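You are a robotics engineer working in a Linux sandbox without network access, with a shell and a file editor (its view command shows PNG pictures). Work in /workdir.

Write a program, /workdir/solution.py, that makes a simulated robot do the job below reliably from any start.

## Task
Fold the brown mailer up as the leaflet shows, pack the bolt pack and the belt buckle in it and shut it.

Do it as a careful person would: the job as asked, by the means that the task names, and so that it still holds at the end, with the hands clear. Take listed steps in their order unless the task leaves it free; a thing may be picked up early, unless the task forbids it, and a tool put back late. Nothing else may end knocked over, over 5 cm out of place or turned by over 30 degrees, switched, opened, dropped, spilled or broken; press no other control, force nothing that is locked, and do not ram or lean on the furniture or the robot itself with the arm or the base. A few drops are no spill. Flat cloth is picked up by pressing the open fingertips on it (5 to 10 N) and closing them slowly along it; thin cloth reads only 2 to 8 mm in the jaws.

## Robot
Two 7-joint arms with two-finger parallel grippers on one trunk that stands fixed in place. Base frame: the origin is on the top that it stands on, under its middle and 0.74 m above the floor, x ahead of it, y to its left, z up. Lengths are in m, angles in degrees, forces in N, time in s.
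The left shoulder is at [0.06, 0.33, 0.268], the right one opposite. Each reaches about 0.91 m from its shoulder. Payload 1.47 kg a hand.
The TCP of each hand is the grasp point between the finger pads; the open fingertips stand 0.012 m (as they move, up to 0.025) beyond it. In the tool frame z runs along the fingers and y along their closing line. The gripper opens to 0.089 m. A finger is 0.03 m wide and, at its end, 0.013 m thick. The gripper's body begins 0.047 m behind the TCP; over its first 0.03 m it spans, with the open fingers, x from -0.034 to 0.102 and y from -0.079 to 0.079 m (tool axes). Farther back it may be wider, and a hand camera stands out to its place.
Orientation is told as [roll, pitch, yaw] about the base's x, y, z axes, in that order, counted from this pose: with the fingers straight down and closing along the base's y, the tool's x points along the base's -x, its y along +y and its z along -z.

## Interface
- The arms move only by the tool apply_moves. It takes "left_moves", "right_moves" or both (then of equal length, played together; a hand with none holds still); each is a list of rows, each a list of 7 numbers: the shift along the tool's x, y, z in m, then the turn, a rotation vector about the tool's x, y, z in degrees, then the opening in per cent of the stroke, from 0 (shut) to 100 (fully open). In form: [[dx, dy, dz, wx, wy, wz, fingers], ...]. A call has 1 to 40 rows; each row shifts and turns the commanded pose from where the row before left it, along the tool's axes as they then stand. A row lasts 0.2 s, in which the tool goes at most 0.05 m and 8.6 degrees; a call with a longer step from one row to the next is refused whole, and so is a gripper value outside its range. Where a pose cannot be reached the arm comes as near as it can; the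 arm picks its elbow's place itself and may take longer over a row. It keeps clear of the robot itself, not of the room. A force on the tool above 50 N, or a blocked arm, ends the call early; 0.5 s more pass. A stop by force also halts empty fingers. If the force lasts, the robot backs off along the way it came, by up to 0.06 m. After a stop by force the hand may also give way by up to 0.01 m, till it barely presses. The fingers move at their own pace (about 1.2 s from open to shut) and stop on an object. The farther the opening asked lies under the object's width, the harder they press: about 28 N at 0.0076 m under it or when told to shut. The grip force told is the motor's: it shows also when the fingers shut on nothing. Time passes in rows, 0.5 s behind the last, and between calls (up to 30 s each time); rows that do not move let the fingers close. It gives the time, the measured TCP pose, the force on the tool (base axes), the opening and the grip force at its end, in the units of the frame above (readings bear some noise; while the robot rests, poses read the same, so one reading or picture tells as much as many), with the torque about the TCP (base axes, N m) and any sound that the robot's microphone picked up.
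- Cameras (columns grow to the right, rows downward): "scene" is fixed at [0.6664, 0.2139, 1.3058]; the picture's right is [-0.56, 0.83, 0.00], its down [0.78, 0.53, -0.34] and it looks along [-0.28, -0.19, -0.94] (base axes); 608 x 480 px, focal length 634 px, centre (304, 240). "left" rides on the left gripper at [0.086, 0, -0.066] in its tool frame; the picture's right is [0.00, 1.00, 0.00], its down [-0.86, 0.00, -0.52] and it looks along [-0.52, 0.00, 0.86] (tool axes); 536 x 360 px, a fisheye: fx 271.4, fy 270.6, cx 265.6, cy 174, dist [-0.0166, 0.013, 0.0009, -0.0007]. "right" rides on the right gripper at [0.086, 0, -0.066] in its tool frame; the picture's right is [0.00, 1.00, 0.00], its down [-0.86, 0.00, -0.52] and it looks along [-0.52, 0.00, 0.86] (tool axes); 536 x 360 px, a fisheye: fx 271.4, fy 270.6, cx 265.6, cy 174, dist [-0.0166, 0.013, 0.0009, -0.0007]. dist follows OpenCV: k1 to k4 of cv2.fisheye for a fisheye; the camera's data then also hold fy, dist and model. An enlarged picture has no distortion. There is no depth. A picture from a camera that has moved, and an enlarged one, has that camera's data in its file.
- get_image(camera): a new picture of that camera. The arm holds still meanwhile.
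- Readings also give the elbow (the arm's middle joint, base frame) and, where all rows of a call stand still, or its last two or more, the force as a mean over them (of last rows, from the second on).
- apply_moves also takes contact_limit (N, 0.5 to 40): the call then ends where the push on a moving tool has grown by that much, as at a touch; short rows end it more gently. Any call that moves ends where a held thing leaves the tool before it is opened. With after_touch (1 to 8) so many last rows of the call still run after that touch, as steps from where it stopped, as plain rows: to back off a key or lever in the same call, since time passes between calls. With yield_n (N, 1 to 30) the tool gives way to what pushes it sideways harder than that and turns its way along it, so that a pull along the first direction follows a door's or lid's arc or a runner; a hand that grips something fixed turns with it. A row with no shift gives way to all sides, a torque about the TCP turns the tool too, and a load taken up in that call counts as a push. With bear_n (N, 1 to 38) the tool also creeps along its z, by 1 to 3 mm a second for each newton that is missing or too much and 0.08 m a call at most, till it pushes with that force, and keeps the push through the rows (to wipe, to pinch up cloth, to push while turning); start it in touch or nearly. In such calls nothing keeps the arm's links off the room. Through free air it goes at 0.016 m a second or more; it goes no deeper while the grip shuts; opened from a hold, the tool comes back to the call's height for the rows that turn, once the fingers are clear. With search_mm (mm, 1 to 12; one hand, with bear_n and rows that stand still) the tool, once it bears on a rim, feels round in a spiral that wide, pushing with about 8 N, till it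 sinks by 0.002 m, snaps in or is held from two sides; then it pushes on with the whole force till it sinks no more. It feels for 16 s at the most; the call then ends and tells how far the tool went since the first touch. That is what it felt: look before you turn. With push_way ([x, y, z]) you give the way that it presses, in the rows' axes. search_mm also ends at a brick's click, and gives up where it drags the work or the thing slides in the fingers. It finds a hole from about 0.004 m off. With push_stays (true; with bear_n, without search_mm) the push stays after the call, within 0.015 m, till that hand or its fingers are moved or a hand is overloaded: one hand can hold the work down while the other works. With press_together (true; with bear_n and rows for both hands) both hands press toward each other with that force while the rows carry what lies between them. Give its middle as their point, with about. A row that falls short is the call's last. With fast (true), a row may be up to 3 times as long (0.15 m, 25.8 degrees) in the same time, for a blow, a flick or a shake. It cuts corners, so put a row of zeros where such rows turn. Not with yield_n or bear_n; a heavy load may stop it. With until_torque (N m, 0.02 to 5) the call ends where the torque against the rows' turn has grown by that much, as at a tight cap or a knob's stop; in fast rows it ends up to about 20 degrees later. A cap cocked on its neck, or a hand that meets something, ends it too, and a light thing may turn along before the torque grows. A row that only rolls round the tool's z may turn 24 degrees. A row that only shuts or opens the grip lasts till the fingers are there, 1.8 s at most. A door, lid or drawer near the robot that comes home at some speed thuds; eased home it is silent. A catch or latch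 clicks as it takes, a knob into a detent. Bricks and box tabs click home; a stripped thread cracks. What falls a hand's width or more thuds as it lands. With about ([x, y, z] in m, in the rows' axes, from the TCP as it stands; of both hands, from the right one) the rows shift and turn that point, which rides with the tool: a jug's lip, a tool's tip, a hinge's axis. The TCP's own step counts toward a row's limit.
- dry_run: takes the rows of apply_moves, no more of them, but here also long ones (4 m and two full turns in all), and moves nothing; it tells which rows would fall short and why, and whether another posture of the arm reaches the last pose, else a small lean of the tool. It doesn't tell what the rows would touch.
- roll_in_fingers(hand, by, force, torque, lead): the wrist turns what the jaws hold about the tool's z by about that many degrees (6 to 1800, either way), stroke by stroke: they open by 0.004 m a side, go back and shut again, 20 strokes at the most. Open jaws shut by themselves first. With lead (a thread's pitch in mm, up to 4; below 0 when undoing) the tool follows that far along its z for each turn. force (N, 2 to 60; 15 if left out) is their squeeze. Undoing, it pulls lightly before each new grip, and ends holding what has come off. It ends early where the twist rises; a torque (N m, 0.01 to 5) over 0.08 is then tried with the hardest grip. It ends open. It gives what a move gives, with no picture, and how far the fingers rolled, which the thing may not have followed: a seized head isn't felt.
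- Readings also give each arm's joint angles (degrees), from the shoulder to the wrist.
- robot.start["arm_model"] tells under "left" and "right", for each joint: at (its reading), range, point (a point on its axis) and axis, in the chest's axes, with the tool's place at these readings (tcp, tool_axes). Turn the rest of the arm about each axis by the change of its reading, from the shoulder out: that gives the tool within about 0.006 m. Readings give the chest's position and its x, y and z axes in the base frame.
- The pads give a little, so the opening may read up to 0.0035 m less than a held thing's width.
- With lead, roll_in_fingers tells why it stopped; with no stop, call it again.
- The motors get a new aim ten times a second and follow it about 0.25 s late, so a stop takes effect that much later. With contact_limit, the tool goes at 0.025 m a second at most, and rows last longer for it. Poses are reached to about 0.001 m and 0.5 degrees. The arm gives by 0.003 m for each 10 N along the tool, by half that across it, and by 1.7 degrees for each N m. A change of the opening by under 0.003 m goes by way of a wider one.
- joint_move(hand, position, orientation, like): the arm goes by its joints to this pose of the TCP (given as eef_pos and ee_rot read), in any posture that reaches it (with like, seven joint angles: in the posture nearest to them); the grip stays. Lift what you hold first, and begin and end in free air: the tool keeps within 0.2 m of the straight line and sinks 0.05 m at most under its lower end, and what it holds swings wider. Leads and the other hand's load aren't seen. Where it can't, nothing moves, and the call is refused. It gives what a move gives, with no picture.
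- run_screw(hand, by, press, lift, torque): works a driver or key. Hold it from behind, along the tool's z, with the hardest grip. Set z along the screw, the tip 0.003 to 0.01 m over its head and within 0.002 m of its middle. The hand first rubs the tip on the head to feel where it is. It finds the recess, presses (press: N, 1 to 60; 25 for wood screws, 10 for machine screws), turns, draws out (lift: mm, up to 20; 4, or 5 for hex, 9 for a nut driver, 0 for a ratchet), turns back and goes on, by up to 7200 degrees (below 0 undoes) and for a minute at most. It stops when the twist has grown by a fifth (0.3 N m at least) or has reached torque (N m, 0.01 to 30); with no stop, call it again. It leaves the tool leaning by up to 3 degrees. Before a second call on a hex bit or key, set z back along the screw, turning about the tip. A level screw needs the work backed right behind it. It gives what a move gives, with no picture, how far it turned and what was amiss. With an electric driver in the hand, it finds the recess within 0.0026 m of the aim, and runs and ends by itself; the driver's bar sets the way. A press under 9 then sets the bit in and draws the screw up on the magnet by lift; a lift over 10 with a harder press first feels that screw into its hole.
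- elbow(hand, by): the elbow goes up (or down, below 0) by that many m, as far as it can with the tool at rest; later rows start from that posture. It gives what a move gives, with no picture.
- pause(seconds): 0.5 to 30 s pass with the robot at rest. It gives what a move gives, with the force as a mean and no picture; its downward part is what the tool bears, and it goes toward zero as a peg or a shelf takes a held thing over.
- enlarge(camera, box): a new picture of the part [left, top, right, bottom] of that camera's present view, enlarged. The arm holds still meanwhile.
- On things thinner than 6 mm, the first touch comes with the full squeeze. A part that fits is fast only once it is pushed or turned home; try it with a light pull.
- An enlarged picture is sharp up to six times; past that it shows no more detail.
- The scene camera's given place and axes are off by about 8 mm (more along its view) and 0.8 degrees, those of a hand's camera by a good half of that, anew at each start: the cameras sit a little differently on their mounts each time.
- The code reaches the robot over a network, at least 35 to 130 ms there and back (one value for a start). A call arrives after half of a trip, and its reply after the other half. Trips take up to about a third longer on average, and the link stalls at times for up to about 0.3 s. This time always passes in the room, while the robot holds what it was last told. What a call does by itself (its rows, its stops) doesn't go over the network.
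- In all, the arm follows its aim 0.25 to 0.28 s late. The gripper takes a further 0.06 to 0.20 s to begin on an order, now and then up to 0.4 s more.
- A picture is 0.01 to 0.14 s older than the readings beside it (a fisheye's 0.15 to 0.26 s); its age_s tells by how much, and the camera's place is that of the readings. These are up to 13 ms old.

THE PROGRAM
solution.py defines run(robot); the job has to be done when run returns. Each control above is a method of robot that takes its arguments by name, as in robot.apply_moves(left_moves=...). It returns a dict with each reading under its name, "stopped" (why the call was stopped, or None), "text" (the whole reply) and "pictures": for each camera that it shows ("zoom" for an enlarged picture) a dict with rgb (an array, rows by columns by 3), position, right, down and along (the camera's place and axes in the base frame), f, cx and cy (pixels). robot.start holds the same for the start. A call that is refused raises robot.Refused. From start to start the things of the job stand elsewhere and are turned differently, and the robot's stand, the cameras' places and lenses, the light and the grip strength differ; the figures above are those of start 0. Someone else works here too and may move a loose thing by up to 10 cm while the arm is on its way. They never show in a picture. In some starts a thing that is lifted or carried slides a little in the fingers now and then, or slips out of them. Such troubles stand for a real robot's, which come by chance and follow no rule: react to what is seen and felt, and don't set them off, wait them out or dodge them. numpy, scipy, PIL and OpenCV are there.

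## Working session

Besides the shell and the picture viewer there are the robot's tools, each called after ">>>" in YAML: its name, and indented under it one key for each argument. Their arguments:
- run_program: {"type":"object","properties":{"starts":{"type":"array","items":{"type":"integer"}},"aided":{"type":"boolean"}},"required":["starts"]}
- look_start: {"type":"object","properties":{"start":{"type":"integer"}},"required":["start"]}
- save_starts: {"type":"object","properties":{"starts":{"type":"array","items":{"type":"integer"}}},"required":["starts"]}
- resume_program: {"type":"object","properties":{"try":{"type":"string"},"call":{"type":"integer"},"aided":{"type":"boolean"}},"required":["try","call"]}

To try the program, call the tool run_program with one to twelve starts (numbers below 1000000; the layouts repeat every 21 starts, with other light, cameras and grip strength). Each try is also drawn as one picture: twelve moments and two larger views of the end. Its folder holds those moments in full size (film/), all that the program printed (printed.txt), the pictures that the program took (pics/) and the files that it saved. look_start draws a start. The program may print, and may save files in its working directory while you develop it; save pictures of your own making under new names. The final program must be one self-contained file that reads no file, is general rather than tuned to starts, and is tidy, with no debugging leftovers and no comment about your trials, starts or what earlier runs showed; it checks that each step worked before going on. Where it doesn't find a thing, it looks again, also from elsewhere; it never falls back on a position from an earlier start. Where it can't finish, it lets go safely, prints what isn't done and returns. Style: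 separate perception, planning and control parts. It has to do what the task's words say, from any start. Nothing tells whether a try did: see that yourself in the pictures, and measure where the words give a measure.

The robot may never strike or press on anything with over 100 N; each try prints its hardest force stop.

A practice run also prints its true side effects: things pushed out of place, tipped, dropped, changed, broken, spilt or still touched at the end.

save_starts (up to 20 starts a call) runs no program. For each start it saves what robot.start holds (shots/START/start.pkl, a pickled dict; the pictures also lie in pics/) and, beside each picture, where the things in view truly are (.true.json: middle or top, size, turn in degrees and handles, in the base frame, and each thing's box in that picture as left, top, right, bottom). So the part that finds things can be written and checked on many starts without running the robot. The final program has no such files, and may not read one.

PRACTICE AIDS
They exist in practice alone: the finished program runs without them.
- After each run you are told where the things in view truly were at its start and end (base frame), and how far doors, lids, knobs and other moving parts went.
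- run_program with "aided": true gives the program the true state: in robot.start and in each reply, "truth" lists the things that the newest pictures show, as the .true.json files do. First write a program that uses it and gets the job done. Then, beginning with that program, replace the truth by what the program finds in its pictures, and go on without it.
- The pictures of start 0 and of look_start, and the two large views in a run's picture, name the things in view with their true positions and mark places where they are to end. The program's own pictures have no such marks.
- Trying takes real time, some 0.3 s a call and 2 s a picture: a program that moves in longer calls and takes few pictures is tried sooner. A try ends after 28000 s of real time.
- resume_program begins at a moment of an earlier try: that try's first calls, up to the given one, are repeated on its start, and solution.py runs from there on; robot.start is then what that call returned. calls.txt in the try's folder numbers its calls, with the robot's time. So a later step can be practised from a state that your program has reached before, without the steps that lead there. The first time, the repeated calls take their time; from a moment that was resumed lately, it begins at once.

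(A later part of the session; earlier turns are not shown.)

>>> run_program:
  starts: [119,120,121,122,123,124,125,126,127,128,129,130]
  aided: true

```text
start 119: the program ran to its end; ended at 977 s after 440 calls; force stops 0; side effects: none; picture: runs/073_start119/film.png
truly, at the start (base frame, m): brown mailer middle [0.216, 0.062, 0.002], turned 71.0 degrees; bolt pack middle [0.129, -0.211, 0.009], turned -74.0 degrees; brown mailer inside top [0.213, 0.063, 0.003], turned 71.0 degrees; belt buckle middle [0.263, 0.376, 0.011], turned 87.0 degrees; brown mailer front wall middle [0.299, 0.033, 0.002], turned to 0.0 degrees (shut 90.0, open 0.0); brown mailer right front ear middle [0.336, 0.142, 0.002], turned to -0.0 degrees (shut 90.0, open 0.0); brown mailer right inner wall middle [0.28, 0.245, 0.002], turned to 0.0 degrees (shut 90.0, open 0.0); brown mailer right wall top middle [0.269, 0.213, 0.002], turned to 0.0 degrees (shut 90.0, open 0.0); brown mailer right outer wall middle [0.257, 0.18, 0.002], turned to -0.0 degrees (shut 90.0, open 0.0); brown mailer left front ear middle [0.261, -0.075, 0.002], turned to -0.0 degrees (shut 90.0, open 0.0); brown mailer right back ear middle [0.172, 0.199, 0.002], turned to 0.0 degrees (shut 90.0, open 0.0); brown mailer left outer wall middle [0.175, -0.056, 0.002], turned to -0.0 degrees (shut 90.0, open 0.0); brown mailer right lid wing middle [0.086, 0.219, 0.002], turned to 0.0 degrees (shut 90.0, open 0.0); brown mailer left wall top middle [0.164, -0.089, 0.002], turned to 0.0 degrees (shut 90.0, open 0.0)
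truly, at the end (base frame, m): brown mailer middle [0.281, -0.073, 0.002], turned -61.0 degrees; bolt pack middle [0.304, -0.09, 0.012], turned -153.0 degrees; belt buckle middle [0.263, -0.033, 0.014], turned -148.0 degrees; memory key middle [0.28, -0.419, 0.014], turned 82.0 degrees; brown mailer right wall top middle [0.324, -0.152, 0.064], turned to 91.5 degrees (shut 90.0, open 0.0); memory key middle [0.28, -0.477, 0.014], turned 86.0 degrees; brown mailer right outer wall middle [0.326, -0.155, 0.033], turned to 89.5 degrees (shut 90.0, open 0.0); brown mailer right lid wing middle [0.323, -0.139, 0.042], turned to 98.8 degrees (shut 90.0, open 0.0); brown mailer right inner wall middle [0.322, -0.149, 0.033], turned to 87.9 degrees (shut 90.0, open 0.0); memory key middle [0.28, -0.535, 0.014], turned 90.0 degrees; switch slider middle [0.205, -0.419, 0.017], turned 102.0 degrees; switch slider middle [0.205, -0.477, 0.017], turned 96.0 degrees; brown mailer left back ear middle [0.267, 0.022, 0.033], turned to 89.5 degrees (shut 90.0, open 0.0); brown mailer lid middle [0.286, -0.07, 0.065], turned to 93.0 degrees (shut 90.0, open 0.0); switch slider middle [0.205, -0.535, 0.017], turned 90.0 degrees; brown mailer left wall top middle [0.238, 0.007, 0.064], turned to 91.4 degrees (shut 90.0, open 0.0)
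truly, parts that move: brown mailer front wall turns from 90 (shut) to 0 (open) degrees: 0 at the start, -0.2 to 129.4 on the way, 86.7 at the end; brown mailer right front ear turns from 90 (shut) to 0 (open) degrees: -0 at the start, -0 to 153.3 on the way, 89.5 at the end; brown mailer right inner wall turns from 90 (shut) to 0 (open) degrees: 0 at the start, 0 to 109.5 on the way, 87.9 at the end; brown mailer right wall top turns from 90 (shut) to 0 (open) degrees: 0 at the start, 0 to 99.1 on the way, 91.5 at the end; brown mailer right outer wall turns from 90 (shut) to 0 (open) degrees: -0 at the start, -0 to 90.4 on the way, 89.5 at the end; brown mailer left front ear turns from 90 (shut) to 0 (open) degrees: -0 at the start, -0 to 153.3 on the way, 89.5 at the end; brown mailer right back ear turns from 90 (shut) to 0 (open) degrees: 0 at the start, -27.8 to 149.6 on the way, 89.5 at the end; brown mailer left outer wall turns from 90 (shut) to 0 (open) degrees: -0 at the start, -1 to 90.5 on the way, 89.5 at the end
Trouble in packing the belt buckle: emulated slip
The mailer is folded, packed and shut.

start 120: the program ran to its end; ended at 1198 s after 543 calls; force stops 0; side effects: none; picture: runs/073_start120/film.png
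truly, at the start (base frame, m): brown mailer middle [0.243, -0.012, 0.002], turned 55.0 degrees; bolt pack middle [0.213, -0.369, 0.009], turned 88.0 degrees; brown mailer inside top [0.24, -0.009, 0.003], turned 55.0 degrees; belt buckle middle [0.263, 0.324, 0.011], turned -119.0 degrees; brown mailer right wall top middle [0.335, 0.119, 0.002], turned to 0.0 degrees (shut 90.0, open 0.0); brown mailer right inner wall middle [0.355, 0.147, 0.002], turned to 0.0 degrees (shut 90.0, open 0.0); brown mailer right outer wall middle [0.315, 0.09, 0.002], turned to -0.0 degrees (shut 90.0, open 0.0); brown mailer right front ear middle [0.38, 0.032, 0.002], turned to -0.0 degrees (shut 90.0, open 0.0); brown mailer right back ear middle [0.238, 0.132, 0.002], turned to 0.0 degrees (shut 90.0, open 0.0); brown mailer front wall middle [0.314, -0.062, 0.002], turned to 0.0 degrees (shut 90.0, open 0.0); brown mailer left front ear middle [0.247, -0.155, 0.002], turned to -0.0 degrees (shut 90.0, open 0.0); brown mailer back wall middle [0.171, 0.039, 0.002], turned to -0.0 degrees (shut 90.0, open 0.0); brown mailer right lid wing middle [0.161, 0.175, 0.002], turned to 0.0 degrees (shut 90.0, open 0.0); brown mailer lid middle [0.1, 0.089, 0.002], turned to -0.0 degrees (shut 90.0, open 0.0); brown mailer left outer wall middle [0.171, -0.114, 0.002], turned to -0.0 degrees (shut 90.0, open 0.0); brown mailer left wall top middle [0.15, -0.142, 0.002], turned to 0.0 degrees (shut 90.0, open 0.0)
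truly, at the end (base frame, m): brown mailer middle [0.278, -0.064, 0.002], turned -65.0 degrees; brown mailer inside top [0.282, -0.062, 0.003], turned -65.0 degrees; belt buckle middle [0.272, -0.035, 0.014], turned -153.0 degrees; brown mailer right wall top middle [0.316, -0.146, 0.064], turned to 91.4 degrees (shut 90.0, open 0.0); brown mailer right outer wall middle [0.317, -0.149, 0.033], turned to 89.5 degrees (shut 90.0, open 0.0); brown mailer right lid wing middle [0.316, -0.133, 0.042], turned to 96.7 degrees (shut 90.0, open 0.0); brown mailer right inner wall middle [0.314, -0.142, 0.033], turned to 88.0 degrees (shut 90.0, open 0.0); brown mailer lid middle [0.284, -0.061, 0.065], turned to 93.7 degrees (shut 90.0, open 0.0); brown mailer back wall middle [0.332, -0.039, 0.033], turned to 85.9 degrees (shut 90.0, open 0.0); brown mailer tuck flap middle [0.232, -0.085, 0.037], turned to 85.1 degrees (shut 90.0, open 0.0); brown mailer front wall middle [0.226, -0.088, 0.033], turned to 87.5 degrees (shut 90.0, open 0.0); brown mailer left back ear middle [0.271, 0.032, 0.033], turned to 89.5 degrees (shut 90.0, open 0.0); brown mailer left wall top middle [0.241, 0.018, 0.064], turned to 91.6 degrees (shut 90.0, open 0.0); memory key middle [0.28, -0.519, 0.014], turned 82.0 degrees; brown mailer left lid wing middle [0.25, 0.011, 0.042], turned to 95.0 degrees (shut 90.0, open 0.0); brown mailer left outer wall middle [0.239, 0.021, 0.033], turned to 89.5 degrees (shut 90.0, open 0.0)
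truly, parts that move: brown mailer right wall top turns from 90 (shut) to 0 (open) degrees: 0 at the start, 0 to 99 on the way, 91.4 at the end; brown mailer right inner wall turns from 90 (shut) to 0 (open) degrees: 0 at the start, 0 to 109.5 on the way, 88 at the end; brown mailer right outer wall turns from 90 (shut) to 0 (open) degrees: -0 at the start, -0 to 90.5 on the way, 89.5 at the end; brown mailer right front ear turns from 90 (shut) to 0 (open) degrees: -0 at the start, -0 to 152.7 on the way, 89.5 at the end; brown mailer right back ear turns from 90 (shut) to 0 (open) degrees: 0 at the start, -26.3 to 149.8 on the way, 89.5 at the end; brown mailer front wall turns from 90 (shut) to 0 (open) degrees: 0 at the start, 0 to 130.4 on the way, 87.5 at the end; brown mailer left front ear turns from 90 (shut) to 0 (open) degrees: -0 at the start, -0 to 152.9 on the way, 89.5 at the end; brown mailer back wall turns from 90 (shut) to 0 (open) degrees: -0 at the start, -0.1 to 147.2 on the way, 85.9 at the end
Trouble in packing the bolt pack: the left hand has not got the bolt pack
Trouble in packing the bolt pack: emulated slip
Trouble in packing the bolt pack: emulated slip
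The mailer is folded, packed and shut.

start 121: the program ran to its end; ended at 1090 s after 513 calls; force stops 0; side effects: none; picture: runs/073_start121/film.png
truly, at the start (base frame, m): brown mailer middle [0.212, 0.074, 0.002], turned 106.0 degrees; bolt pack middle [0.29, -0.337, 0.009], turned 127.0 degrees; brown mailer inside top [0.208, 0.073, 0.003], turned 106.0 degrees; belt buckle middle [0.251, 0.412, 0.011], turned -76.0 degrees; brown mailer left front ear middle [0.327, -0.013, 0.002], turned to -0.0 degrees (shut 90.0, open 0.0); brown mailer left inner wall middle [0.265, -0.113, 0.002], turned to 0.0 degrees (shut 90.0, open 0.0); brown mailer left wall top middle [0.256, -0.08, 0.002], turned to 0.0 degrees (shut 90.0, open 0.0); brown mailer left outer wall middle [0.246, -0.046, 0.002], turned to -0.0 degrees (shut 90.0, open 0.0); brown mailer front wall middle [0.296, 0.098, 0.002], turned to 0.0 degrees (shut 90.0, open 0.0); brown mailer right front ear middle [0.263, 0.208, 0.002], turned to -0.0 degrees (shut 90.0, open 0.0); brown mailer right outer wall middle [0.177, 0.194, 0.002], turned to -0.0 degrees (shut 90.0, open 0.0); brown mailer right wall top middle [0.167, 0.228, 0.002], turned to 0.0 degrees (shut 90.0, open 0.0); brown mailer right inner wall middle [0.158, 0.261, 0.002], turned to 0.0 degrees (shut 90.0, open 0.0); brown mailer left back ear middle [0.16, -0.06, 0.002], turned to 0.0 degrees (shut 90.0, open 0.0); brown mailer back wall middle [0.127, 0.05, 0.002], turned to -0.0 degrees (shut 90.0, open 0.0); brown mailer right back ear middle [0.097, 0.161, 0.002], turned to 0.0 degrees (shut 90.0, open 0.0)
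truly, at the end (base frame, m): brown mailer middle [0.289, 0.008, 0.002], turned -60.0 degrees; bolt pack middle [0.294, -0.076, 0.074], turned -154.0 degrees; brown mailer inside top [0.293, 0.01, 0.003], turned -60.0 degrees; belt buckle middle [0.251, 0.412, 0.011], turned -76.0 degrees; brown mailer left lid wing middle [0.315, 0.115, 0.122], turned to 95.8 degrees (shut 90.0, open 0.0); brown mailer tuck flap middle [0.39, 0.066, 0.178], turned to 60.2 degrees (shut 90.0, open 0.0); brown mailer left wall top middle [0.244, 0.086, 0.064], turned to 91.9 degrees (shut 90.0, open 0.0); brown mailer lid middle [0.371, 0.055, 0.108], turned to -32.0 degrees (shut 90.0, open 0.0); brown mailer left inner wall middle [0.246, 0.082, 0.033], turned to 87.5 degrees (shut 90.0, open 0.0); brown mailer left outer wall middle [0.242, 0.088, 0.033], turned to 89.5 degrees (shut 90.0, open 0.0); brown mailer left front ear middle [0.217, 0.07, 0.032], turned to 89.5 degrees (shut 90.0, open 0.0); brown mailer front wall middle [0.24, -0.021, 0.033], turned to 89.2 degrees (shut 90.0, open 0.0); brown mailer left back ear middle [0.274, 0.103, 0.034], turned to 89.5 degrees (shut 90.0, open 0.0); brown mailer back wall middle [0.34, 0.037, 0.033], turned to 85.3 degrees (shut 90.0, open 0.0); brown mailer right wall top middle [0.334, -0.071, 0.064], turned to 91.7 degrees (shut 90.0, open 0.0); brown mailer right lid wing middle [0.424, -0.036, 0.109], turned to -0.4 degrees (shut 90.0, open 0.0)
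truly, parts that move: brown mailer left front ear turns from 90 (shut) to 0 (open) degrees: -0 at the start, -0 to 153.4 on the way, 89.5 at the end; brown mailer left inner wall turns from 90 (shut) to 0 (open) degrees: 0 at the start, 0 to 109.9 on the way, 87.5 at the end; brown mailer left wall top turns from 90 (shut) to 0 (open) degrees: 0 at the start, 0 to 97.9 on the way, 91.9 at the end; brown mailer left outer wall turns from 90 (shut) to 0 (open) degrees: -0 at the start, -1.3 to 90.5 on the way, 89.5 at the end; brown mailer front wall turns from 90 (shut) to 0 (open) degrees: 0 at the start, 0 to 129.6 on the way, 89.2 at the end; brown mailer right front ear turns from 90 (shut) to 0 (open) degrees: -0 at the start, -0 to 151.9 on the way, 89.5 at the end; brown mailer right outer wall turns from 90 (shut) to 0 (open) degrees: -0 at the start, -0 to 90.4 on the way, 89.5 at the end; brown mailer right wall top turns from 90 (shut) to 0 (open) degrees: 0 at the start, 0 to 99.3 on the way, 91.7 at the end
Trouble in packing the bolt pack: emulated slip
Trouble in packing the bolt pack: emulated slip
Trouble in packing the bolt pack: the bolt pack is out of reach
Trouble in packing the bolt pack: the bolt pack is out of reach
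Trouble in packing the bolt pack: the bolt pack is out of reach
Not done: packing the bolt pack, packing the belt buckle, folding the second wing, shutting the lid.

start 122: the program ran to its end; ended at 1174 s after 587 calls; force stops 0; side effects: none; picture: runs/073_start122/film.png
truly, at the start (base frame, m): brown mailer middle [0.21, 0.101, 0.002], turned 75.0 degrees; bolt pack middle [0.291, -0.259, 0.009], turned -9.0 degrees; brown mailer inside top [0.206, 0.102, 0.003], turned 75.0 degrees; belt buckle middle [0.19, 0.374, 0.011], turned -44.0 degrees; brown mailer front wall middle [0.295, 0.078, 0.002], turned to 0.0 degrees (shut 90.0, open 0.0); brown mailer left front ear middle [0.264, -0.032, 0.002], turned to -0.0 degrees (shut 90.0, open 0.0); brown mailer right front ear middle [0.323, 0.19, 0.002], turned to -0.0 degrees (shut 90.0, open 0.0); brown mailer left outer wall middle [0.178, -0.02, 0.002], turned to -0.0 degrees (shut 90.0, open 0.0); brown mailer left wall top middle [0.169, -0.053, 0.002], turned to 0.0 degrees (shut 90.0, open 0.0)
truly, at the end (base frame, m): brown mailer middle [0.293, 0.042, 0.002], turned -60.0 degrees; bolt pack middle [0.332, -0.009, 0.038], turned 8.0 degrees; brown mailer inside top [0.296, 0.044, 0.003], turned -60.0 degrees; belt buckle middle [0.19, 0.374, 0.011], turned -44.0 degrees; brown mailer tuck flap middle [0.398, 0.103, 0.175], turned to 60.8 degrees (shut 90.0, open 0.0); brown mailer left lid wing middle [0.32, 0.152, 0.122], turned to 91.3 degrees (shut 90.0, open 0.0); brown mailer lid middle [0.377, 0.091, 0.107], turned to -34.1 degrees (shut 90.0, open 0.0); memory key middle [0.28, -0.419, 0.014], turned 82.0 degrees; brown mailer right lid wing middle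 [0.43, 0.0, 0.107], turned to -0.2 degrees (shut 90.0, open 0.0); brown mailer left back ear middle [0.277, 0.137, 0.034], turned to 89.5 degrees (shut 90.0, open 0.0); brown mailer left wall top middle [0.247, 0.12, 0.065], turned to 90.4 degrees (shut 90.0, open 0.0); memory key middle [0.28, -0.477, 0.014], turned 86.0 degrees; brown mailer back wall middle [0.344, 0.072, 0.033], turned to 84.5 degrees (shut 90.0, open 0.0); brown mailer left outer wall middle [0.245, 0.122, 0.033], turned to 89.5 degrees (shut 90.0, open 0.0); brown mailer left inner wall middle [0.249, 0.116, 0.034], turned to 89.0 degrees (shut 90.0, open 0.0); memory key middle [0.28, -0.535, 0.014], turned 90.0 degrees
truly, parts that move: brown mailer front wall turns from 90 (shut) to 0 (open) degrees: 0 at the start, -0.1 to 129.7 on the way, 89.4 at the end; brown mailer left front ear turns from 90 (shut) to 0 (open) degrees: -0 at the start, -0 to 152.6 on the way, 89.5 at the end; brown mailer right front ear turns from 90 (shut) to 0 (open) degrees: -0 at the start, -0 to 151 on the way, 89.5 at the end; brown mailer left outer wall turns from 90 (shut) to 0 (open) degrees: -0 at the start, -0.8 to 90.5 on the way, 89.5 at the end; brown mailer left wall top turns from 90 (shut) to 0 (open) degrees: 0 at the start, 0 to 98.5 on the way, 90.4 at the end; brown mailer left inner wall turns from 90 (shut) to 0 (open) degrees: 0 at the start, 0 to 109.7 on the way, 89 at the end; brown mailer left back ear turns from 90 (shut) to 0 (open) degrees: 0 at the start, -8.6 to 148 on the way, 89.5 at the end; brown mailer back wall turns from 90 (shut) to 0 (open) degrees: -0 at the start, -0.1 to 145.3 on the way, 84.5 at the end
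Trouble in packing the bolt pack: emulated slip
Trouble in packing the bolt pack: the bolt pack is not found
Trouble in packing the bolt pack: the bolt pack is not found
Trouble in packing the bolt pack: the bolt pack is not found
Trouble in packing the bolt pack: the bolt pack is not found
Not done: packing the bolt pack, packing the belt buckle, folding the second wing, shutting the lid.

start 123: the program ran to its end; ended at 1406 s after 646 calls; force stops 0; side effects: none; picture: runs/073_start123/film.png
truly, at the start (base frame, m): brown mailer middle [0.197, -0.047, 0.002], turned 54.0 degrees; bolt pack middle [0.228, -0.361, 0.009], turned 60.0 degrees; brown mailer inside top [0.194, -0.044, 0.003], turned 54.0 degrees; belt buckle middle [0.202, 0.353, 0.011], turned 109.0 degrees; brown mailer right inner wall middle [0.312, 0.11, 0.002], turned to 0.0 degrees (shut 90.0, open 0.0); brown mailer right wall top middle [0.292, 0.082, 0.002], turned to 0.0 degrees (shut 90.0, open 0.0); brown mailer right outer wall middle [0.271, 0.054, 0.002], turned to -0.0 degrees (shut 90.0, open 0.0); brown mailer right front ear middle [0.335, -0.005, 0.002], turned to -0.0 degrees (shut 90.0, open 0.0); brown mailer right back ear middle [0.196, 0.097, 0.002], turned to 0.0 degrees (shut 90.0, open 0.0); brown mailer front wall middle [0.268, -0.099, 0.002], turned to 0.0 degrees (shut 90.0, open 0.0); brown mailer right lid wing middle [0.119, 0.142, 0.002], turned to 0.0 degrees (shut 90.0, open 0.0); brown mailer back wall middle [0.126, 0.006, 0.002], turned to -0.0 degrees (shut 90.0, open 0.0); memory key middle [0.28, -0.519, 0.014], turned 82.0 degrees; brown mailer lid middle [0.057, 0.057, 0.002], turned to -0.0 degrees (shut 90.0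, open 0.0); memory key middle [0.28, -0.577, 0.014], turned 86.0 degrees
truly, at the end (base frame, m): brown mailer middle [0.277, -0.069, 0.002], turned -65.0 degrees; bolt pack middle [0.298, -0.092, 0.012], turned -158.0 degrees; brown mailer inside top [0.281, -0.067, 0.003], turned -65.0 degrees; belt buckle middle [0.27, -0.039, 0.014], turned -152.0 degrees; brown mailer right wall top middle [0.315, -0.151, 0.065], turned to 89.9 degrees (shut 90.0, open 0.0); brown mailer right outer wall middle [0.316, -0.154, 0.033], turned to 89.5 degrees (shut 90.0, open 0.0); brown mailer right lid wing middle [0.315, -0.139, 0.042], turned to 96.4 degrees (shut 90.0, open 0.0); brown mailer right inner wall middle [0.313, -0.147, 0.034], turned to 89.5 degrees (shut 90.0, open 0.0); brown mailer lid middle [0.282, -0.067, 0.065], turned to 92.6 degrees (shut 90.0, open 0.0); brown mailer back wall middle [0.33, -0.045, 0.033], turned to 86.8 degrees (shut 90.0, open 0.0); brown mailer tuck flap middle [0.23, -0.091, 0.038], turned to 86.3 degrees (shut 90.0, open 0.0); brown mailer front wall middle [0.224, -0.094, 0.033], turned to 87.4 degrees (shut 90.0, open 0.0); brown mailer left back ear middle [0.269, 0.027, 0.033], turned to 89.5 degrees (shut 90.0, open 0.0); memory key middle [0.28, -0.519, 0.014], turned 82.0 degrees; brown mailer left wall top middle [0.239, 0.013, 0.064], turned to 91.8 degrees (shut 90.0, open 0.0); brown mailer left lid wing middle [0.247, 0.005, 0.042], turned to 94.2 degrees (shut 90.0, open 0.0)
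truly, parts that move: brown mailer right inner wall turns from 90 (shut) to 0 (open) degrees: 0 at the start, 0 to 109.4 on the way, 89.5 at the end; brown mailer right wall top turns from 90 (shut) to 0 (open) degrees: 0 at the start, 0 to 98.6 on the way, 89.9 at the end; brown mailer right outer wall turns from 90 (shut) to 0 (open) degrees: -0 at the start, -0 to 90.5 on the way, 89.5 at the end; brown mailer right front ear turns from 90 (shut) to 0 (open) degrees: -0 at the start, -0 to 153.8 on the way, 89.5 at the end; brown mailer right back ear turns from 90 (shut) to 0 (open) degrees: 0 at the start, -23.5 to 149.8 on the way, 89.5 at the end; brown mailer front wall turns from 90 (shut) to 0 (open) degrees: 0 at the start, 0 to 129.9 on the way, 87.4 at the end; brown mailer right lid wing turns from 90 (shut) to 0 (open) degrees: 0 at the start, -1.7 to 161.3 on the way, 96.4 at the end; brown mailer back wall turns from 90 (shut) to 0 (open) degrees: -0 at the start, -0.2 to 146.2 on the way, 86.8 at the end
Trouble in packing the bolt pack: the left hand has not got the bolt pack
Trouble in packing the bolt pack: the right arm did not get through: stopped in row 8 (right hand): the held thing left the tool; the commanded pose is now the measured one
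Trouble in packing the bolt pack: emulated slip
Trouble in packing the bolt pack: emulated slip
The mailer is folded, packed and shut.

start 124: the program ran to its end; ended at 1085 s after 499 calls; force stops 0; side effects: none; picture: runs/073_start124/film.png
truly, at the start (base frame, m): brown mailer middle [0.207, 0.083, 0.002], turned 70.0 degrees; bolt pack middle [0.199, -0.289, 0.009], turned 152.0 degrees; brown mailer inside top [0.203, 0.084, 0.003], turned 70.0 degrees; belt buckle middle [0.265, 0.358, 0.011], turned 9.0 degrees; brown mailer front wall middle [0.289, 0.052, 0.002], turned to 0.0 degrees (shut 90.0, open 0.0); brown mailer left front ear middle [0.248, -0.055, 0.002], turned to -0.0 degrees (shut 90.0, open 0.0); brown mailer right front ear middle [0.328, 0.16, 0.002], turned to -0.0 degrees (shut 90.0, open 0.0); brown mailer right inner wall middle [0.275, 0.265, 0.002], turned to 0.0 degrees (shut 90.0, open 0.0); brown mailer right wall top middle [0.263, 0.233, 0.002], turned to 0.0 degrees (shut 90.0, open 0.0); brown mailer left outer wall middle [0.163, -0.034, 0.002], turned to -0.0 degrees (shut 90.0, open 0.0); brown mailer right outer wall middle [0.251, 0.2, 0.002], turned to -0.0 degrees (shut 90.0, open 0.0); brown mailer left wall top middle [0.151, -0.067, 0.002], turned to 0.0 degrees (shut 90.0, open 0.0); brown mailer left inner wall middle [0.139, -0.099, 0.002], turned to 0.0 degrees (shut 90.0, open 0.0); brown mailer back wall middle [0.124, 0.114, 0.002], turned to -0.0 degrees (shut 90.0, open 0.0)
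truly, at the end (base frame, m): brown mailer middle [0.277, -0.072, 0.002], turned -62.0 degrees; bolt pack middle [0.3, -0.09, 0.012], turned -153.0 degrees; belt buckle middle [0.256, -0.03, 0.014], turned -150.0 degrees; memory key middle [0.28, -0.419, 0.014], turned 82.0 degrees; brown mailer right wall top middle [0.319, -0.151, 0.064], turned to 92.0 degrees (shut 90.0, open 0.0); memory key middle [0.28, -0.477, 0.014], turned 86.0 degrees; brown mailer right outer wall middle [0.321, -0.154, 0.033], turned to 89.5 degrees (shut 90.0, open 0.0); brown mailer right lid wing middle [0.318, -0.139, 0.042], turned to 97.7 degrees (shut 90.0, open 0.0); brown mailer right inner wall middle [0.318, -0.148, 0.033], turned to 87.3 degrees (shut 90.0, open 0.0); memory key middle [0.28, -0.535, 0.014], turned 90.0 degrees; switch slider middle [0.205, -0.419, 0.017], turned 102.0 degrees; switch slider middle [0.205, -0.477, 0.017], turned 96.0 degrees; brown mailer left back ear middle [0.264, 0.024, 0.033], turned to 89.5 degrees (shut 90.0, open 0.0); brown mailer lid middle [0.281, -0.069, 0.065], turned to 92.5 degrees (shut 90.0, open 0.0); switch slider middle [0.205, -0.535, 0.017], turned 90.0 degrees; brown mailer left wall top middle [0.235, 0.008, 0.064], turned to 91.7 degrees (shut 90.0, open 0.0)
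truly, parts that move: brown mailer front wall turns from 90 (shut) to 0 (open) degrees: 0 at the start, -0.1 to 129.7 on the way, 87.3 at the end; brown mailer left front ear turns from 90 (shut) to 0 (open) degrees: -0 at the start, -0 to 152.4 on the way, 89.5 at the end; brown mailer right front ear turns from 90 (shut) to 0 (open) degrees: -0 at the start, -0 to 153.6 on the way, 89.5 at the end; brown mailer right inner wall turns from 90 (shut) to 0 (open) degrees: 0 at the start, 0 to 110.1 on the way, 87.3 at the end; brown mailer right wall top turns from 90 (shut) to 0 (open) degrees: 0 at the start, 0 to 99.7 on the way, 92 at the end; brown mailer left outer wall turns from 90 (shut) to 0 (open) degrees: -0 at the start, -0.5 to 90.4 on the way, 89.5 at the end; brown mailer right outer wall turns from 90 (shut) to 0 (open) degrees: -0 at the start, -0 to 90.4 on the way, 89.5 at the end; brown mailer left wall top turns from 90 (shut) to 0 (open) degrees: 0 at the start, 0 to 98.7 on the way, 91.7 at the end
Trouble in packing the bolt pack: emulated slip
Trouble in packing the bolt pack: the left hand has not got the bolt pack
Trouble in packing the belt buckle: emulated slip
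The mailer is folded, packed and shut.

start 125: the program ran to its end; ended at 1423 s after 666 calls; force stops 2, the hardest at 61 N; side effects: pressed on shelf with the arm or base; picture: runs/073_start125/film.png
truly, at the start (base frame, m): brown mailer middle [0.261, 0.064, 0.002], turned 103.0 degrees; bolt pack middle [0.115, -0.174, 0.009], turned -70.0 degrees; brown mailer inside top [0.257, 0.063, 0.003], turned 103.0 degrees; belt buckle middle [0.188, 0.417, 0.011], turned -18.0 degrees; brown mailer left front ear middle [0.372, -0.029, 0.002], turned to -0.0 degrees (shut 90.0, open 0.0); brown mailer front wall middle [0.347, 0.084, 0.002], turned to 0.0 degrees (shut 90.0, open 0.0); brown mailer left outer wall middle [0.289, -0.058, 0.002], turned to -0.0 degrees (shut 90.0, open 0.0); brown mailer left wall top middle [0.297, -0.092, 0.002], turned to 0.0 degrees (shut 90.0, open 0.0); brown mailer left inner wall middle [0.305, -0.125, 0.002], turned to 0.0 degrees (shut 90.0, open 0.0); brown mailer right front ear middle [0.32, 0.196, 0.002], turned to -0.0 degrees (shut 90.0, open 0.0); brown mailer left back ear middle [0.203, -0.067, 0.002], turned to 0.0 degrees (shut 90.0, open 0.0); brown mailer back wall middle [0.175, 0.044, 0.002], turned to -0.0 degrees (shut 90.0, open 0.0); brown mailer right outer wall middle [0.233, 0.186, 0.002], turned to -0.0 degrees (shut 90.0, open 0.0); brown mailer right wall top middle [0.226, 0.22, 0.002], turned to 0.0 degrees (shut 90.0, open 0.0)
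truly, at the end (base frame, m): brown mailer middle [0.274, -0.067, 0.002], turned -61.0 degrees; bolt pack middle [0.298, -0.088, 0.012], turned -156.0 degrees; brown mailer inside top [0.278, -0.065, 0.003], turned -61.0 degrees; belt buckle middle [0.265, -0.038, 0.014], turned -148.0 degrees; memory key middle [0.28, -0.419, 0.014], turned 82.0 degrees; brown mailer right wall top middle [0.318, -0.146, 0.064], turned to 91.4 degrees (shut 90.0, open 0.0); memory key middle [0.28, -0.477, 0.014], turned 86.0 degrees; brown mailer right outer wall middle [0.319, -0.149, 0.033], turned to 89.5 degrees (shut 90.0, open 0.0); brown mailer right lid wing middle [0.316, -0.134, 0.041], turned to 97.3 degrees (shut 90.0, open 0.0); brown mailer right inner wall middle [0.316, -0.143, 0.033], turned to 87.9 degrees (shut 90.0, open 0.0); brown mailer right front ear middle [0.289, -0.162, 0.033], turned to 89.5 degrees (shut 90.0, open 0.0); memory key middle [0.28, -0.535, 0.014], turned 90.0 degrees; switch slider middle [0.205, -0.419, 0.017], turned 102.0 degrees; switch slider middle [0.205, -0.477, 0.017], turned 96.0 degrees; brown mailer left back ear middle [0.26, 0.028, 0.033], turned to 89.5 degrees (shut 90.0, open 0.0); switch slider middle [0.205, -0.535, 0.017], turned 90.0 degrees
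truly, parts that move: brown mailer left front ear turns from 90 (shut) to 0 (open) degrees: -0 at the start, -0 to 154.2 on the way, 89.5 at the end; brown mailer front wall turns from 90 (shut) to 0 (open) degrees: 0 at the start, -0.2 to 129.9 on the way, 86.9 at the end; brown mailer left outer wall turns from 90 (shut) to 0 (open) degrees: -0 at the start, -0.8 to 90.5 on the way, 89.5 at the end; brown mailer left wall top turns from 90 (shut) to 0 (open) degrees: 0 at the start, 0 to 98.3 on the way, 92.1 at the end; brown mailer left inner wall turns from 90 (shut) to 0 (open) degrees: 0 at the start, 0 to 110 on the way, 87.3 at the end; brown mailer right front ear turns from 90 (shut) to 0 (open) degrees: -0 at the start, -0 to 151.6 on the way, 89.5 at the end; brown mailer left back ear turns from 90 (shut) to 0 (open) degrees: 0 at the start, -13.1 to 147 on the way, 89.5 at the end; brown mailer back wall turns from 90 (shut) to 0 (open) degrees: -0 at the start, -0 to 148.4 on the way, 87.1 at the end
Trouble in looking round: the left arm was stopped on its way: stopped (left hand): the force on the tool passed its limit at 61 N (the readings are from after the stop); the commanded pose is now the measured one
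Trouble in looking round: the left arm was stopped on its way: stopped (left hand): the force on the tool passed its limit at 50 N (the readings are from after the stop); the commanded pose is now the measured one
Trouble in packing the belt buckle: emulated slip
Trouble in packing the belt buckle: emulated slip
Trouble in packing the belt buckle: the left arm did not get through: stopped in row 4 (left hand): the arm was blocked (upper arm on something outside); the commanded pose is now the measured one
The mailer is folded, packed and shut.

start 126: the program ran to its end; ended at 1070 s after 499 calls; force stops 0; side effects: none; picture: runs/073_start126/film.png
truly, at the start (base frame, m): brown mailer middle [0.248, 0.014, 0.002], turned 83.0 degrees; bolt pack middle [0.282, -0.283, 0.009], turned -139.0 degrees; brown mailer inside top [0.244, 0.014, 0.003], turned 83.0 degrees; belt buckle middle [0.248, 0.325, 0.011], turned 23.0 degrees; brown mailer right front ear middle [0.347, 0.118, 0.002], turned to -0.0 degrees (shut 90.0, open 0.0); brown mailer left front ear middle [0.32, -0.111, 0.002], turned to -0.0 degrees (shut 90.0, open 0.0); brown mailer right inner wall middle [0.27, 0.207, 0.002], turned to 0.0 degrees (shut 90.0, open 0.0); brown mailer right wall top middle [0.266, 0.172, 0.002], turned to 0.0 degrees (shut 90.0, open 0.0); brown mailer right outer wall middle [0.262, 0.138, 0.002], turned to -0.0 degrees (shut 90.0, open 0.0); brown mailer front wall middle [0.335, 0.003, 0.002], turned to 0.0 degrees (shut 90.0, open 0.0); brown mailer left wall top middle [0.229, -0.145, 0.002], turned to 0.0 degrees (shut 90.0, open 0.0); brown mailer left outer wall middle [0.233, -0.11, 0.002], turned to -0.0 degrees (shut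 90.0, open 0.0); brown mailer left inner wall middle [0.225, -0.179, 0.002], turned to 0.0 degrees (shut 90.0, open 0.0); brown mailer right back ear middle [0.175, 0.138, 0.002], turned to 0.0 degrees (shut 90.0, open 0.0); brown mailer left back ear middle [0.148, -0.09, 0.002], turned to 0.0 degrees (shut 90.0, open 0.0); brown mailer back wall middle [0.16, 0.024, 0.002], turned to -0.0 degrees (shut 90.0, open 0.0)
truly, at the end (base frame, m): brown mailer middle [0.277, -0.05, 0.002], turned -63.0 degrees; bolt pack middle [0.296, -0.071, 0.012], turned -156.0 degrees; brown mailer inside top [0.28, -0.048, 0.003], turned -63.0 degrees; belt buckle middle [0.255, -0.006, 0.014], turned -149.0 degrees; brown mailer right wall top middle [0.318, -0.13, 0.064], turned to 91.6 degrees (shut 90.0, open 0.0); brown mailer right outer wall middle [0.32, -0.133, 0.033], turned to 89.5 degrees (shut 90.0, open 0.0); brown mailer right lid wing middle [0.317, -0.118, 0.042], turned to 97.0 degrees (shut 90.0, open 0.0); brown mailer right inner wall middle [0.317, -0.127, 0.033], turned to 87.8 degrees (shut 90.0, open 0.0); brown mailer right front ear middle [0.289, -0.145, 0.033], turned to 89.5 degrees (shut 90.0, open 0.0); brown mailer lid middle [0.281, -0.048, 0.065], turned to 92.6 degrees (shut 90.0, open 0.0); memory key middle [0.28, -0.469, 0.014], turned 82.0 degrees; brown mailer back wall middle [0.328, -0.023, 0.033], turned to 87.0 degrees (shut 90.0, open 0.0); brown mailer left back ear middle [0.264, 0.045, 0.033], turned to 89.5 degrees (shut 90.0, open 0.0); brown mailer tuck flap middle [0.231, -0.074, 0.037], turned to 86.2 degrees (shut 90.0, open 0.0); brown mailer left wall top middle [0.235, 0.03, 0.064], turned to 92.1 degrees (shut 90.0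, open 0.0); brown mailer front wall middle [0.225, -0.077, 0.033], turned to 86.4 degrees (shut 90.0, open 0.0)
truly, parts that move: brown mailer right front ear turns from 90 (shut) to 0 (open) degrees: -0 at the start, -0 to 149.8 on the way, 89.5 at the end; brown mailer left front ear turns from 90 (shut) to 0 (open) degrees: -0 at the start, -0 to 153 on the way, 89.5 at the end; brown mailer right inner wall turns from 90 (shut) to 0 (open) degrees: 0 at the start, 0 to 109.3 on the way, 87.8 at the end; brown mailer right wall top turns from 90 (shut) to 0 (open) degrees: 0 at the start, 0 to 99.5 on the way, 91.6 at the end; brown mailer right outer wall turns from 90 (shut) to 0 (open) degrees: -0 at the start, -0 to 90.4 on the way, 89.5 at the end; brown mailer front wall turns from 90 (shut) to 0 (open) degrees: 0 at the start, 0 to 129.9 on the way, 86.4 at the end; brown mailer left wall top turns from 90 (shut) to 0 (open) degrees: 0 at the start, 0 to 98 on the way, 92.1 at the end; brown mailer left outer wall turns from 90 (shut) to 0 (open) degrees: -0 at the start, -0.1 to 90.5 on the way, 89.5 at the end
Trouble in packing the belt buckle: emulated slip
Trouble in packing the belt buckle: emulated slip
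The mailer is folded, packed and shut.

start 127: the program ran to its end; ended at 1177 s after 525 calls; force stops 0; side effects: none; picture: runs/073_start127/film.png
truly, at the start (base frame, m): brown mailer middle [0.176, -0.11, 0.002], turned 68.0 degrees; bolt pack middle [0.2, -0.4, 0.009], turned -128.0 degrees; brown mailer inside top [0.172, -0.108, 0.003], turned 68.0 degrees; belt buckle middle [0.044, 0.187, 0.011], turned 123.0 degrees; brown mailer right front ear middle [0.299, -0.035, 0.002], turned to -0.0 degrees (shut 90.0, open 0.0); push rivet middle [0.01, -0.677, 0.017], turned -90.0 degrees; heater key middle [0.085, -0.685, 0.014], turned 78.0 degrees; brown mailer front wall middle [0.258, -0.142, 0.002], turned to 0.0 degrees (shut 90.0, open 0.0); push rivet middle [0.01, -0.633, 0.017], turned -90.0 degrees; switch slider middle [0.155, -0.685, 0.017], turned 90.0 degrees; fan key middle [0.085, -0.627, 0.014], turned 74.0 degrees; rivet block middle [0.01, -0.655, 0.009], turned 90.0 degrees; switch slider middle [0.155, -0.627, 0.017], turned 96.0 degrees; brown mailer right outer wall middle [0.222, 0.006, 0.002], turned to -0.0 degrees (shut 90.0, open 0.0); brown mailer right wall top middle [0.235, 0.039, 0.002], turned to 0.0 degrees (shut 90.0, open 0.0); brown mailer right inner wall middle [0.248, 0.071, 0.002], turned to 0.0 degrees (shut 90.0, open 0.0)
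truly, at the end (base frame, m): brown mailer middle [0.252, -0.069, 0.002], turned -61.0 degrees; bolt pack middle [0.277, -0.086, 0.012], turned -155.0 degrees; brown mailer inside top [0.255, -0.067, 0.003], turned -61.0 degrees; belt buckle middle [0.243, -0.04, 0.014], turned -149.0 degrees; brown mailer right wall top middle [0.296, -0.148, 0.065], turned to 90.8 degrees (shut 90.0, open 0.0); brown mailer right outer wall middle [0.297, -0.151, 0.033], turned to 89.5 degrees (shut 90.0, open 0.0); brown mailer right lid wing middle [0.293, -0.135, 0.041], turned to 101.5 degrees (shut 90.0, open 0.0); brown mailer right inner wall middle [0.294, -0.144, 0.033], turned to 88.6 degrees (shut 90.0, open 0.0); brown mailer lid middle [0.255, -0.067, 0.064], turned to 92.7 degrees (shut 90.0, open 0.0); brown mailer back wall middle [0.302, -0.041, 0.033], turned to 87.6 degrees (shut 90.0, open 0.0); brown mailer tuck flap middle [0.206, -0.094, 0.036], turned to 86.4 degrees (shut 90.0, open 0.0); brown mailer front wall middle [0.201, -0.097, 0.033], turned to 87.7 degrees (shut 90.0, open 0.0); brown mailer left back ear middle [0.237, 0.026, 0.033], turned to 89.5 degrees (shut 90.0, open 0.0); brown mailer left wall top middle [0.208, 0.01, 0.064], turned to 92.1 degrees (shut 90.0, open 0.0); brown mailer left lid wing middle [0.216, 0.004, 0.041], turned to 92.9 degrees (shut 90.0, open 0.0); brown mailer left outer wall middle [0.206, 0.013, 0.033], turned to 89.5 degrees (shut 90.0, open 0.0)
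truly, parts that move: brown mailer right front ear turns from 90 (shut) to 0 (open) degrees: -0 at the start, -0 to 152.7 on the way, 89.5 at the end; brown mailer front wall turns from 90 (shut) to 0 (open) degrees: 0 at the start, 0 to 130.4 on the way, 87.7 at the end; brown mailer right outer wall turns from 90 (shut) to 0 (open) degrees: -0 at the start, -0 to 90.5 on the way, 89.5 at the end; brown mailer right wall top turns from 90 (shut) to 0 (open) degrees: 0 at the start, 0 to 96.5 on the way, 90.8 at the end; brown mailer right inner wall turns from 90 (shut) to 0 (open) degrees: 0 at the start, 0 to 110.1 on the way, 88.6 at the end; brown mailer left front ear turns from 90 (shut) to 0 (open) degrees: -0 at the start, -0 to 154.6 on the way, 89.5 at the end; brown mailer left outer wall turns from 90 (shut) to 0 (open) degrees: -0 at the start, -0.7 to 90.5 on the way, 89.5 at the end; brown mailer left wall top turns from 90 (shut) to 0 (open) degrees: 0 at the start, 0 to 98.4 on the way, 92.1 at the end
Trouble in packing the belt buckle: the belt buckle is no longer where it was
Trouble in packing the belt buckle: the belt buckle is no longer where it was
Trouble in packing the belt buckle: the belt buckle is no longer where it was
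The mailer is folded, packed and shut.

start 128: the program ran to its end; ended at 1287 s after 602 calls; force stops 0; side effects: none; picture: runs/073_start128/film.png
truly, at the start (base frame, m): brown mailer middle [0.24, -0.045, 0.002], turned 83.0 degrees; bolt pack middle [0.247, -0.382, 0.009], turned 75.0 degrees; brown mailer inside top [0.236, -0.044, 0.003], turned 83.0 degrees; belt buckle middle [0.2, 0.281, 0.011], turned 80.0 degrees; switch slider middle [0.205, -0.635, 0.017], turned 90.0 degrees; heater key middle [0.135, -0.635, 0.014], turned 78.0 degrees; brown mailer right front ear middle [0.34, 0.058, 0.002], turned to -0.0 degrees (shut 90.0, open 0.0); memory key middle [0.28, -0.635, 0.014], turned 90.0 degrees; switch slider middle [0.205, -0.577, 0.017], turned 96.0 degrees; push rivet middle [0.06, -0.627, 0.017], turned -90.0 degrees; fan key middle [0.135, -0.577, 0.014], turned 74.0 degrees; memory key middle [0.28, -0.577, 0.014], turned 86.0 degrees; push rivet middle [0.06, -0.583, 0.017], turned -90.0 degrees; rivet block middle [0.06, -0.605, 0.009], turned 90.0 degrees; brown mailer front wall middle [0.327, -0.056, 0.002], turned to 0.0 degrees (shut 90.0, open 0.0); brown mailer right wall top middle [0.26, 0.114, 0.002], turned to 0.0 degrees (shut 90.0, open 0.0)
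truly, at the end (base frame, m): brown mailer middle [0.277, -0.07, 0.002], turned -62.0 degrees; bolt pack middle [0.305, -0.074, 0.012], turned 99.0 degrees; brown mailer inside top [0.281, -0.068, 0.003], turned -62.0 degrees; belt buckle middle [0.264, -0.038, 0.028], turned -152.0 degrees; brown mailer right wall top middle [0.319, -0.15, 0.064], turned to 91.1 degrees (shut 90.0, open 0.0); brown mailer right outer wall middle [0.321, -0.153, 0.033], turned to 89.5 degrees (shut 90.0, open 0.0); brown mailer right lid wing middle [0.319, -0.139, 0.042], turned to 93.9 degrees (shut 90.0, open 0.0); brown mailer right inner wall middle [0.318, -0.147, 0.033], turned to 88.2 degrees (shut 90.0, open 0.0); brown mailer lid middle [0.282, -0.068, 0.065], turned to 92.3 degrees (shut 90.0, open 0.0); brown mailer back wall middle [0.329, -0.043, 0.033], turned to 86.8 degrees (shut 90.0, open 0.0); brown mailer tuck flap middle [0.232, -0.094, 0.038], turned to 86.5 degrees (shut 90.0, open 0.0); brown mailer front wall middle [0.226, -0.097, 0.033], turned to 87.0 degrees (shut 90.0, open 0.0); memory key middle [0.28, -0.519, 0.014], turned 82.0 degrees; brown mailer left back ear middle [0.265, 0.025, 0.033], turned to 89.5 degrees (shut 90.0, open 0.0); brown mailer left wall top middle [0.235, 0.01, 0.064], turned to 92.4 degrees (shut 90.0, open 0.0); brown mailer left lid wing middle [0.244, 0.003, 0.042], turned to 95.1 degrees (shut 90.0, open 0.0)
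truly, parts that move: brown mailer right front ear turns from 90 (shut) to 0 (open) degrees: -0 at the start, -0 to 152.9 on the way, 89.5 at the end; brown mailer front wall turns from 90 (shut) to 0 (open) degrees: 0 at the start, 0 to 130.5 on the way, 87 at the end; brown mailer right wall top turns from 90 (shut) to 0 (open) degrees: 0 at the start, 0 to 98.1 on the way, 91.1 at the end; brown mailer left front ear turns from 90 (shut) to 0 (open) degrees: -0 at the start, -0 to 150.1 on the way, 89.5 at the end; brown mailer left outer wall turns from 90 (shut) to 0 (open) degrees: -0 at the start, -0 to 90.5 on the way, 89.5 at the end; brown mailer left wall top turns from 90 (shut) to 0 (open) degrees: 0 at the start, 0 to 98.7 on the way, 92.4 at the end; brown mailer left inner wall turns from 90 (shut) to 0 (open) degrees: 0 at the start, 0 to 109.6 on the way, 86.9 at the end; brown mailer left back ear turns from 90 (shut) to 0 (open) degrees: 0 at the start, -27.9 to 147.3 on the way, 89.5 at the end
Trouble in packing the bolt pack: emulated slip
Trouble in packing the bolt pack: emulated slip
The mailer is folded, packed and shut.

start 129: the program ran to its end; ended at 1614 s after 755 calls; force stops 0; side effects: none; picture: runs/073_start129/film.png
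truly, at the start (base frame, m): brown mailer middle [0.167, -0.101, 0.002], turned 119.0 degrees; bolt pack middle [0.244, -0.44, 0.009], turned -138.0 degrees; brown mailer inside top [0.163, -0.103, 0.003], turned 119.0 degrees; belt buckle middle [0.114, 0.23, 0.011], turned 22.0 degrees; push rivet middle [0.01, -0.677, 0.017], turned -90.0 degrees; heater key middle [0.085, -0.685, 0.014], turned 78.0 degrees; push rivet middle [0.01, -0.633, 0.017], turned -90.0 degrees; switch slider middle [0.155, -0.685, 0.017], turned 90.0 degrees; fan key middle [0.085, -0.627, 0.014], turned 74.0 degrees; rivet block middle [0.01, -0.655, 0.009], turned 90.0 degrees; brown mailer left front ear middle [0.299, -0.159, 0.002], turned to -0.0 degrees (shut 90.0, open 0.0); brown mailer front wall middle [0.244, -0.058, 0.002], turned to 0.0 degrees (shut 90.0, open 0.0); switch slider middle [0.155, -0.627, 0.017], turned 96.0 degrees; memory key middle [0.23, -0.685, 0.014], turned 90.0 degrees; relay middle [0.085, -0.57, 0.008], turned 90.0 degrees; circuit board middle [0.0, -0.9, 0.021], turned 90.0 degrees
truly, at the end (base frame, m): brown mailer middle [0.237, -0.075, 0.002], turned -62.0 degrees; bolt pack middle [0.257, -0.098, 0.012], turned -158.0 degrees; brown mailer inside top [0.241, -0.073, 0.003], turned -62.0 degrees; belt buckle middle [0.227, -0.046, 0.014], turned -149.0 degrees; brown mailer right wall top middle [0.28, -0.155, 0.065], turned to 89.5 degrees (shut 90.0, open 0.0); brown mailer right outer wall middle [0.282, -0.158, 0.033], turned to 89.5 degrees (shut 90.0, open 0.0); brown mailer right lid wing middle [0.279, -0.143, 0.042], turned to 96.3 degrees (shut 90.0, open 0.0); brown mailer right inner wall middle [0.278, -0.151, 0.034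], turned to 89.9 degrees (shut 90.0, open 0.0); brown mailer lid middle [0.242, -0.073, 0.065], turned to 92.5 degrees (shut 90.0, open 0.0); brown mailer back wall middle [0.289, -0.048, 0.033], turned to 86.5 degrees (shut 90.0, open 0.0); brown mailer tuck flap middle [0.192, -0.099, 0.038], turned to 86.4 degrees (shut 90.0, open 0.0); brown mailer front wall middle [0.187, -0.102, 0.033], turned to 88.1 degrees (shut 90.0, open 0.0); brown mailer left back ear middle [0.224, 0.02, 0.033], turned to 89.5 degrees (shut 90.0, open 0.0); brown mailer left wall top middle [0.195, 0.005, 0.064], turned to 91.2 degrees (shut 90.0, open 0.0); brown mailer left lid wing middle [0.204, -0.002, 0.042], turned to 94.3 degrees (shut 90.0, open 0.0); brown mailer left outer wall middle [0.193, 0.007, 0.033], turned to 89.5 degrees (shut 90.0, open 0.0)
truly, parts that move: brown mailer left front ear turns from 90 (shut) to 0 (open) degrees: -0 at the start, -0 to 153.3 on the way, 89.5 at the end; brown mailer front wall turns from 90 (shut) to 0 (open) degrees: 0 at the start, 0 to 130.2 on the way, 88.1 at the end; brown mailer left inner wall turns from 90 (shut) to 0 (open) degrees: 0 at the start, 0 to 110.1 on the way, 88.1 at the end; brown mailer left wall top turns from 90 (shut) to 0 (open) degrees: 0 at the start, 0 to 98.2 on the way, 91.2 at the end; brown mailer left outer wall turns from 90 (shut) to 0 (open) degrees: -0 at the start, -0.8 to 90.5 on the way, 89.5 at the end; brown mailer left back ear turns from 90 (shut) to 0 (open) degrees: 0 at the start, -26.8 to 148.1 on the way, 89.5 at the end; brown mailer left lid wing turns from 90 (shut) to 0 (open) degrees: 0 at the start, -4.1 to 159 on the way, 94.3 at the end; brown mailer right front ear turns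 from 90 (shut) to 0 (open) degrees: -0 at the start, -0 to 155.3 on the way, 89.5 at the end
Trouble in packing the bolt pack: emulated slip
Trouble in packing the belt buckle: emulated slip
The mailer is folded, packed and shut.

start 130: the program ran to its end; ended at 1239 s after 580 calls; force stops 0; side effects: none; picture: runs/073_start130/film.png
truly, at the start (base frame, m): brown mailer middle [0.247, -0.045, 0.002], turned 122.0 degrees; bolt pack middle [0.15, -0.432, 0.009], turned 105.0 degrees; brown mailer inside top [0.243, -0.047, 0.003], turned 122.0 degrees; belt buckle middle [0.287, 0.335, 0.011], turned -45.0 degrees; switch slider middle [0.205, -0.635, 0.017], turned 90.0 degrees; heater key middle [0.135, -0.635, 0.014], turned 78.0 degrees; memory key middle [0.28, -0.635, 0.014], turned 90.0 degrees; brown mailer front wall middle [0.321, 0.002, 0.002], turned to 0.0 degrees (shut 90.0, open 0.0); push rivet middle [0.06, -0.627, 0.017], turned -90.0 degrees; switch slider middle [0.205, -0.577, 0.017], turned 96.0 degrees; fan key middle [0.135, -0.577, 0.014], turned 74.0 degrees; brown mailer left front ear middle [0.381, -0.096, 0.002], turned to -0.0 degrees (shut 90.0, open 0.0); memory key middle [0.28, -0.577, 0.014], turned 86.0 degrees; push rivet middle [0.06, -0.583, 0.017], turned -90.0 degrees; rivet block middle [0.06, -0.605, 0.009], turned 90.0 degrees; brown mailer right front ear middle [0.26, 0.099, 0.002], turned to -0.0 degrees (shut 90.0, open 0.0)
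truly, at the end (base frame, m): brown mailer middle [0.277, -0.07, 0.002], turned -63.0 degrees; brown mailer inside top [0.281, -0.068, 0.003], turned -63.0 degrees; belt buckle middle [0.269, -0.04, 0.014], turned -150.0 degrees; brown mailer right wall top middle [0.319, -0.15, 0.065], turned to 90.6 degrees (shut 90.0, open 0.0); brown mailer right outer wall middle [0.32, -0.153, 0.033], turned to 89.5 degrees (shut 90.0, open 0.0); brown mailer right lid wing middle [0.316, -0.14, 0.042], turned to 93.8 degrees (shut 90.0, open 0.0); brown mailer right inner wall middle [0.317, -0.147, 0.033], turned to 88.8 degrees (shut 90.0, open 0.0); brown mailer lid middle [0.28, -0.069, 0.065], turned to 90.8 degrees (shut 90.0, open 0.0); brown mailer back wall middle [0.328, -0.044, 0.033], turned to 88.8 degrees (shut 90.0, open 0.0); brown mailer tuck flap middle [0.23, -0.094, 0.037], turned to 88.4 degrees (shut 90.0, open 0.0); brown mailer front wall middle [0.226, -0.096, 0.033], turned to 87.4 degrees (shut 90.0, open 0.0); memory key middle [0.28, -0.519, 0.014], turned 82.0 degrees; brown mailer left back ear middle [0.264, 0.025, 0.032], turned to 89.5 degrees (shut 90.0, open 0.0); brown mailer left wall top middle [0.236, 0.01, 0.064], turned to 91.1 degrees (shut 90.0, open 0.0); brown mailer left lid wing middle [0.242, 0.004, 0.042], turned to 89.6 degrees (shut 90.0, open 0.0); brown mailer left outer wall middle [0.234, 0.013, 0.033], turned to 89.5 degrees (shut 90.0, open 0.0)
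truly, parts that move: brown mailer front wall turns from 90 (shut) to 0 (open) degrees: 0 at the start, 0 to 130.3 on the way, 87.4 at the end; brown mailer left front ear turns from 90 (shut) to 0 (open) degrees: -0 at the start, -0 to 152.8 on the way, 89.5 at the end; brown mailer right front ear turns from 90 (shut) to 0 (open) degrees: -0 at the start, -0 to 151.5 on the way, 89.5 at the end; brown mailer left inner wall turns from 90 (shut) to 0 (open) degrees: 0 at the start, 0 to 109.5 on the way, 88.3 at the end; brown mailer left wall top turns from 90 (shut) to 0 (open) degrees: 0 at the start, 0 to 98.1 on the way, 91.1 at the end; brown mailer left outer wall turns from 90 (shut) to 0 (open) degrees: -0 at the start, -0 to 90.5 on the way, 89.5 at the end; brown mailer left back ear turns from 90 (shut) to 0 (open) degrees: 0 at the start, -12.5 to 148.5 on the way, 89.5 at the end; brown mailer left lid wing turns from 90 (shut) to 0 (open) degrees: 0 at the start, -3.7 to 158.9 on the way, 89.6 at the end
Trouble in packing the bolt pack: the right arm did not get through: stopped in row 17 (right hand): the held thing left the tool; the commanded pose is now the measured one
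Trouble in packing the bolt pack: emulated slip
Trouble in packing the bolt pack: emulated slip
The mailer is folded, packed and shut.
```

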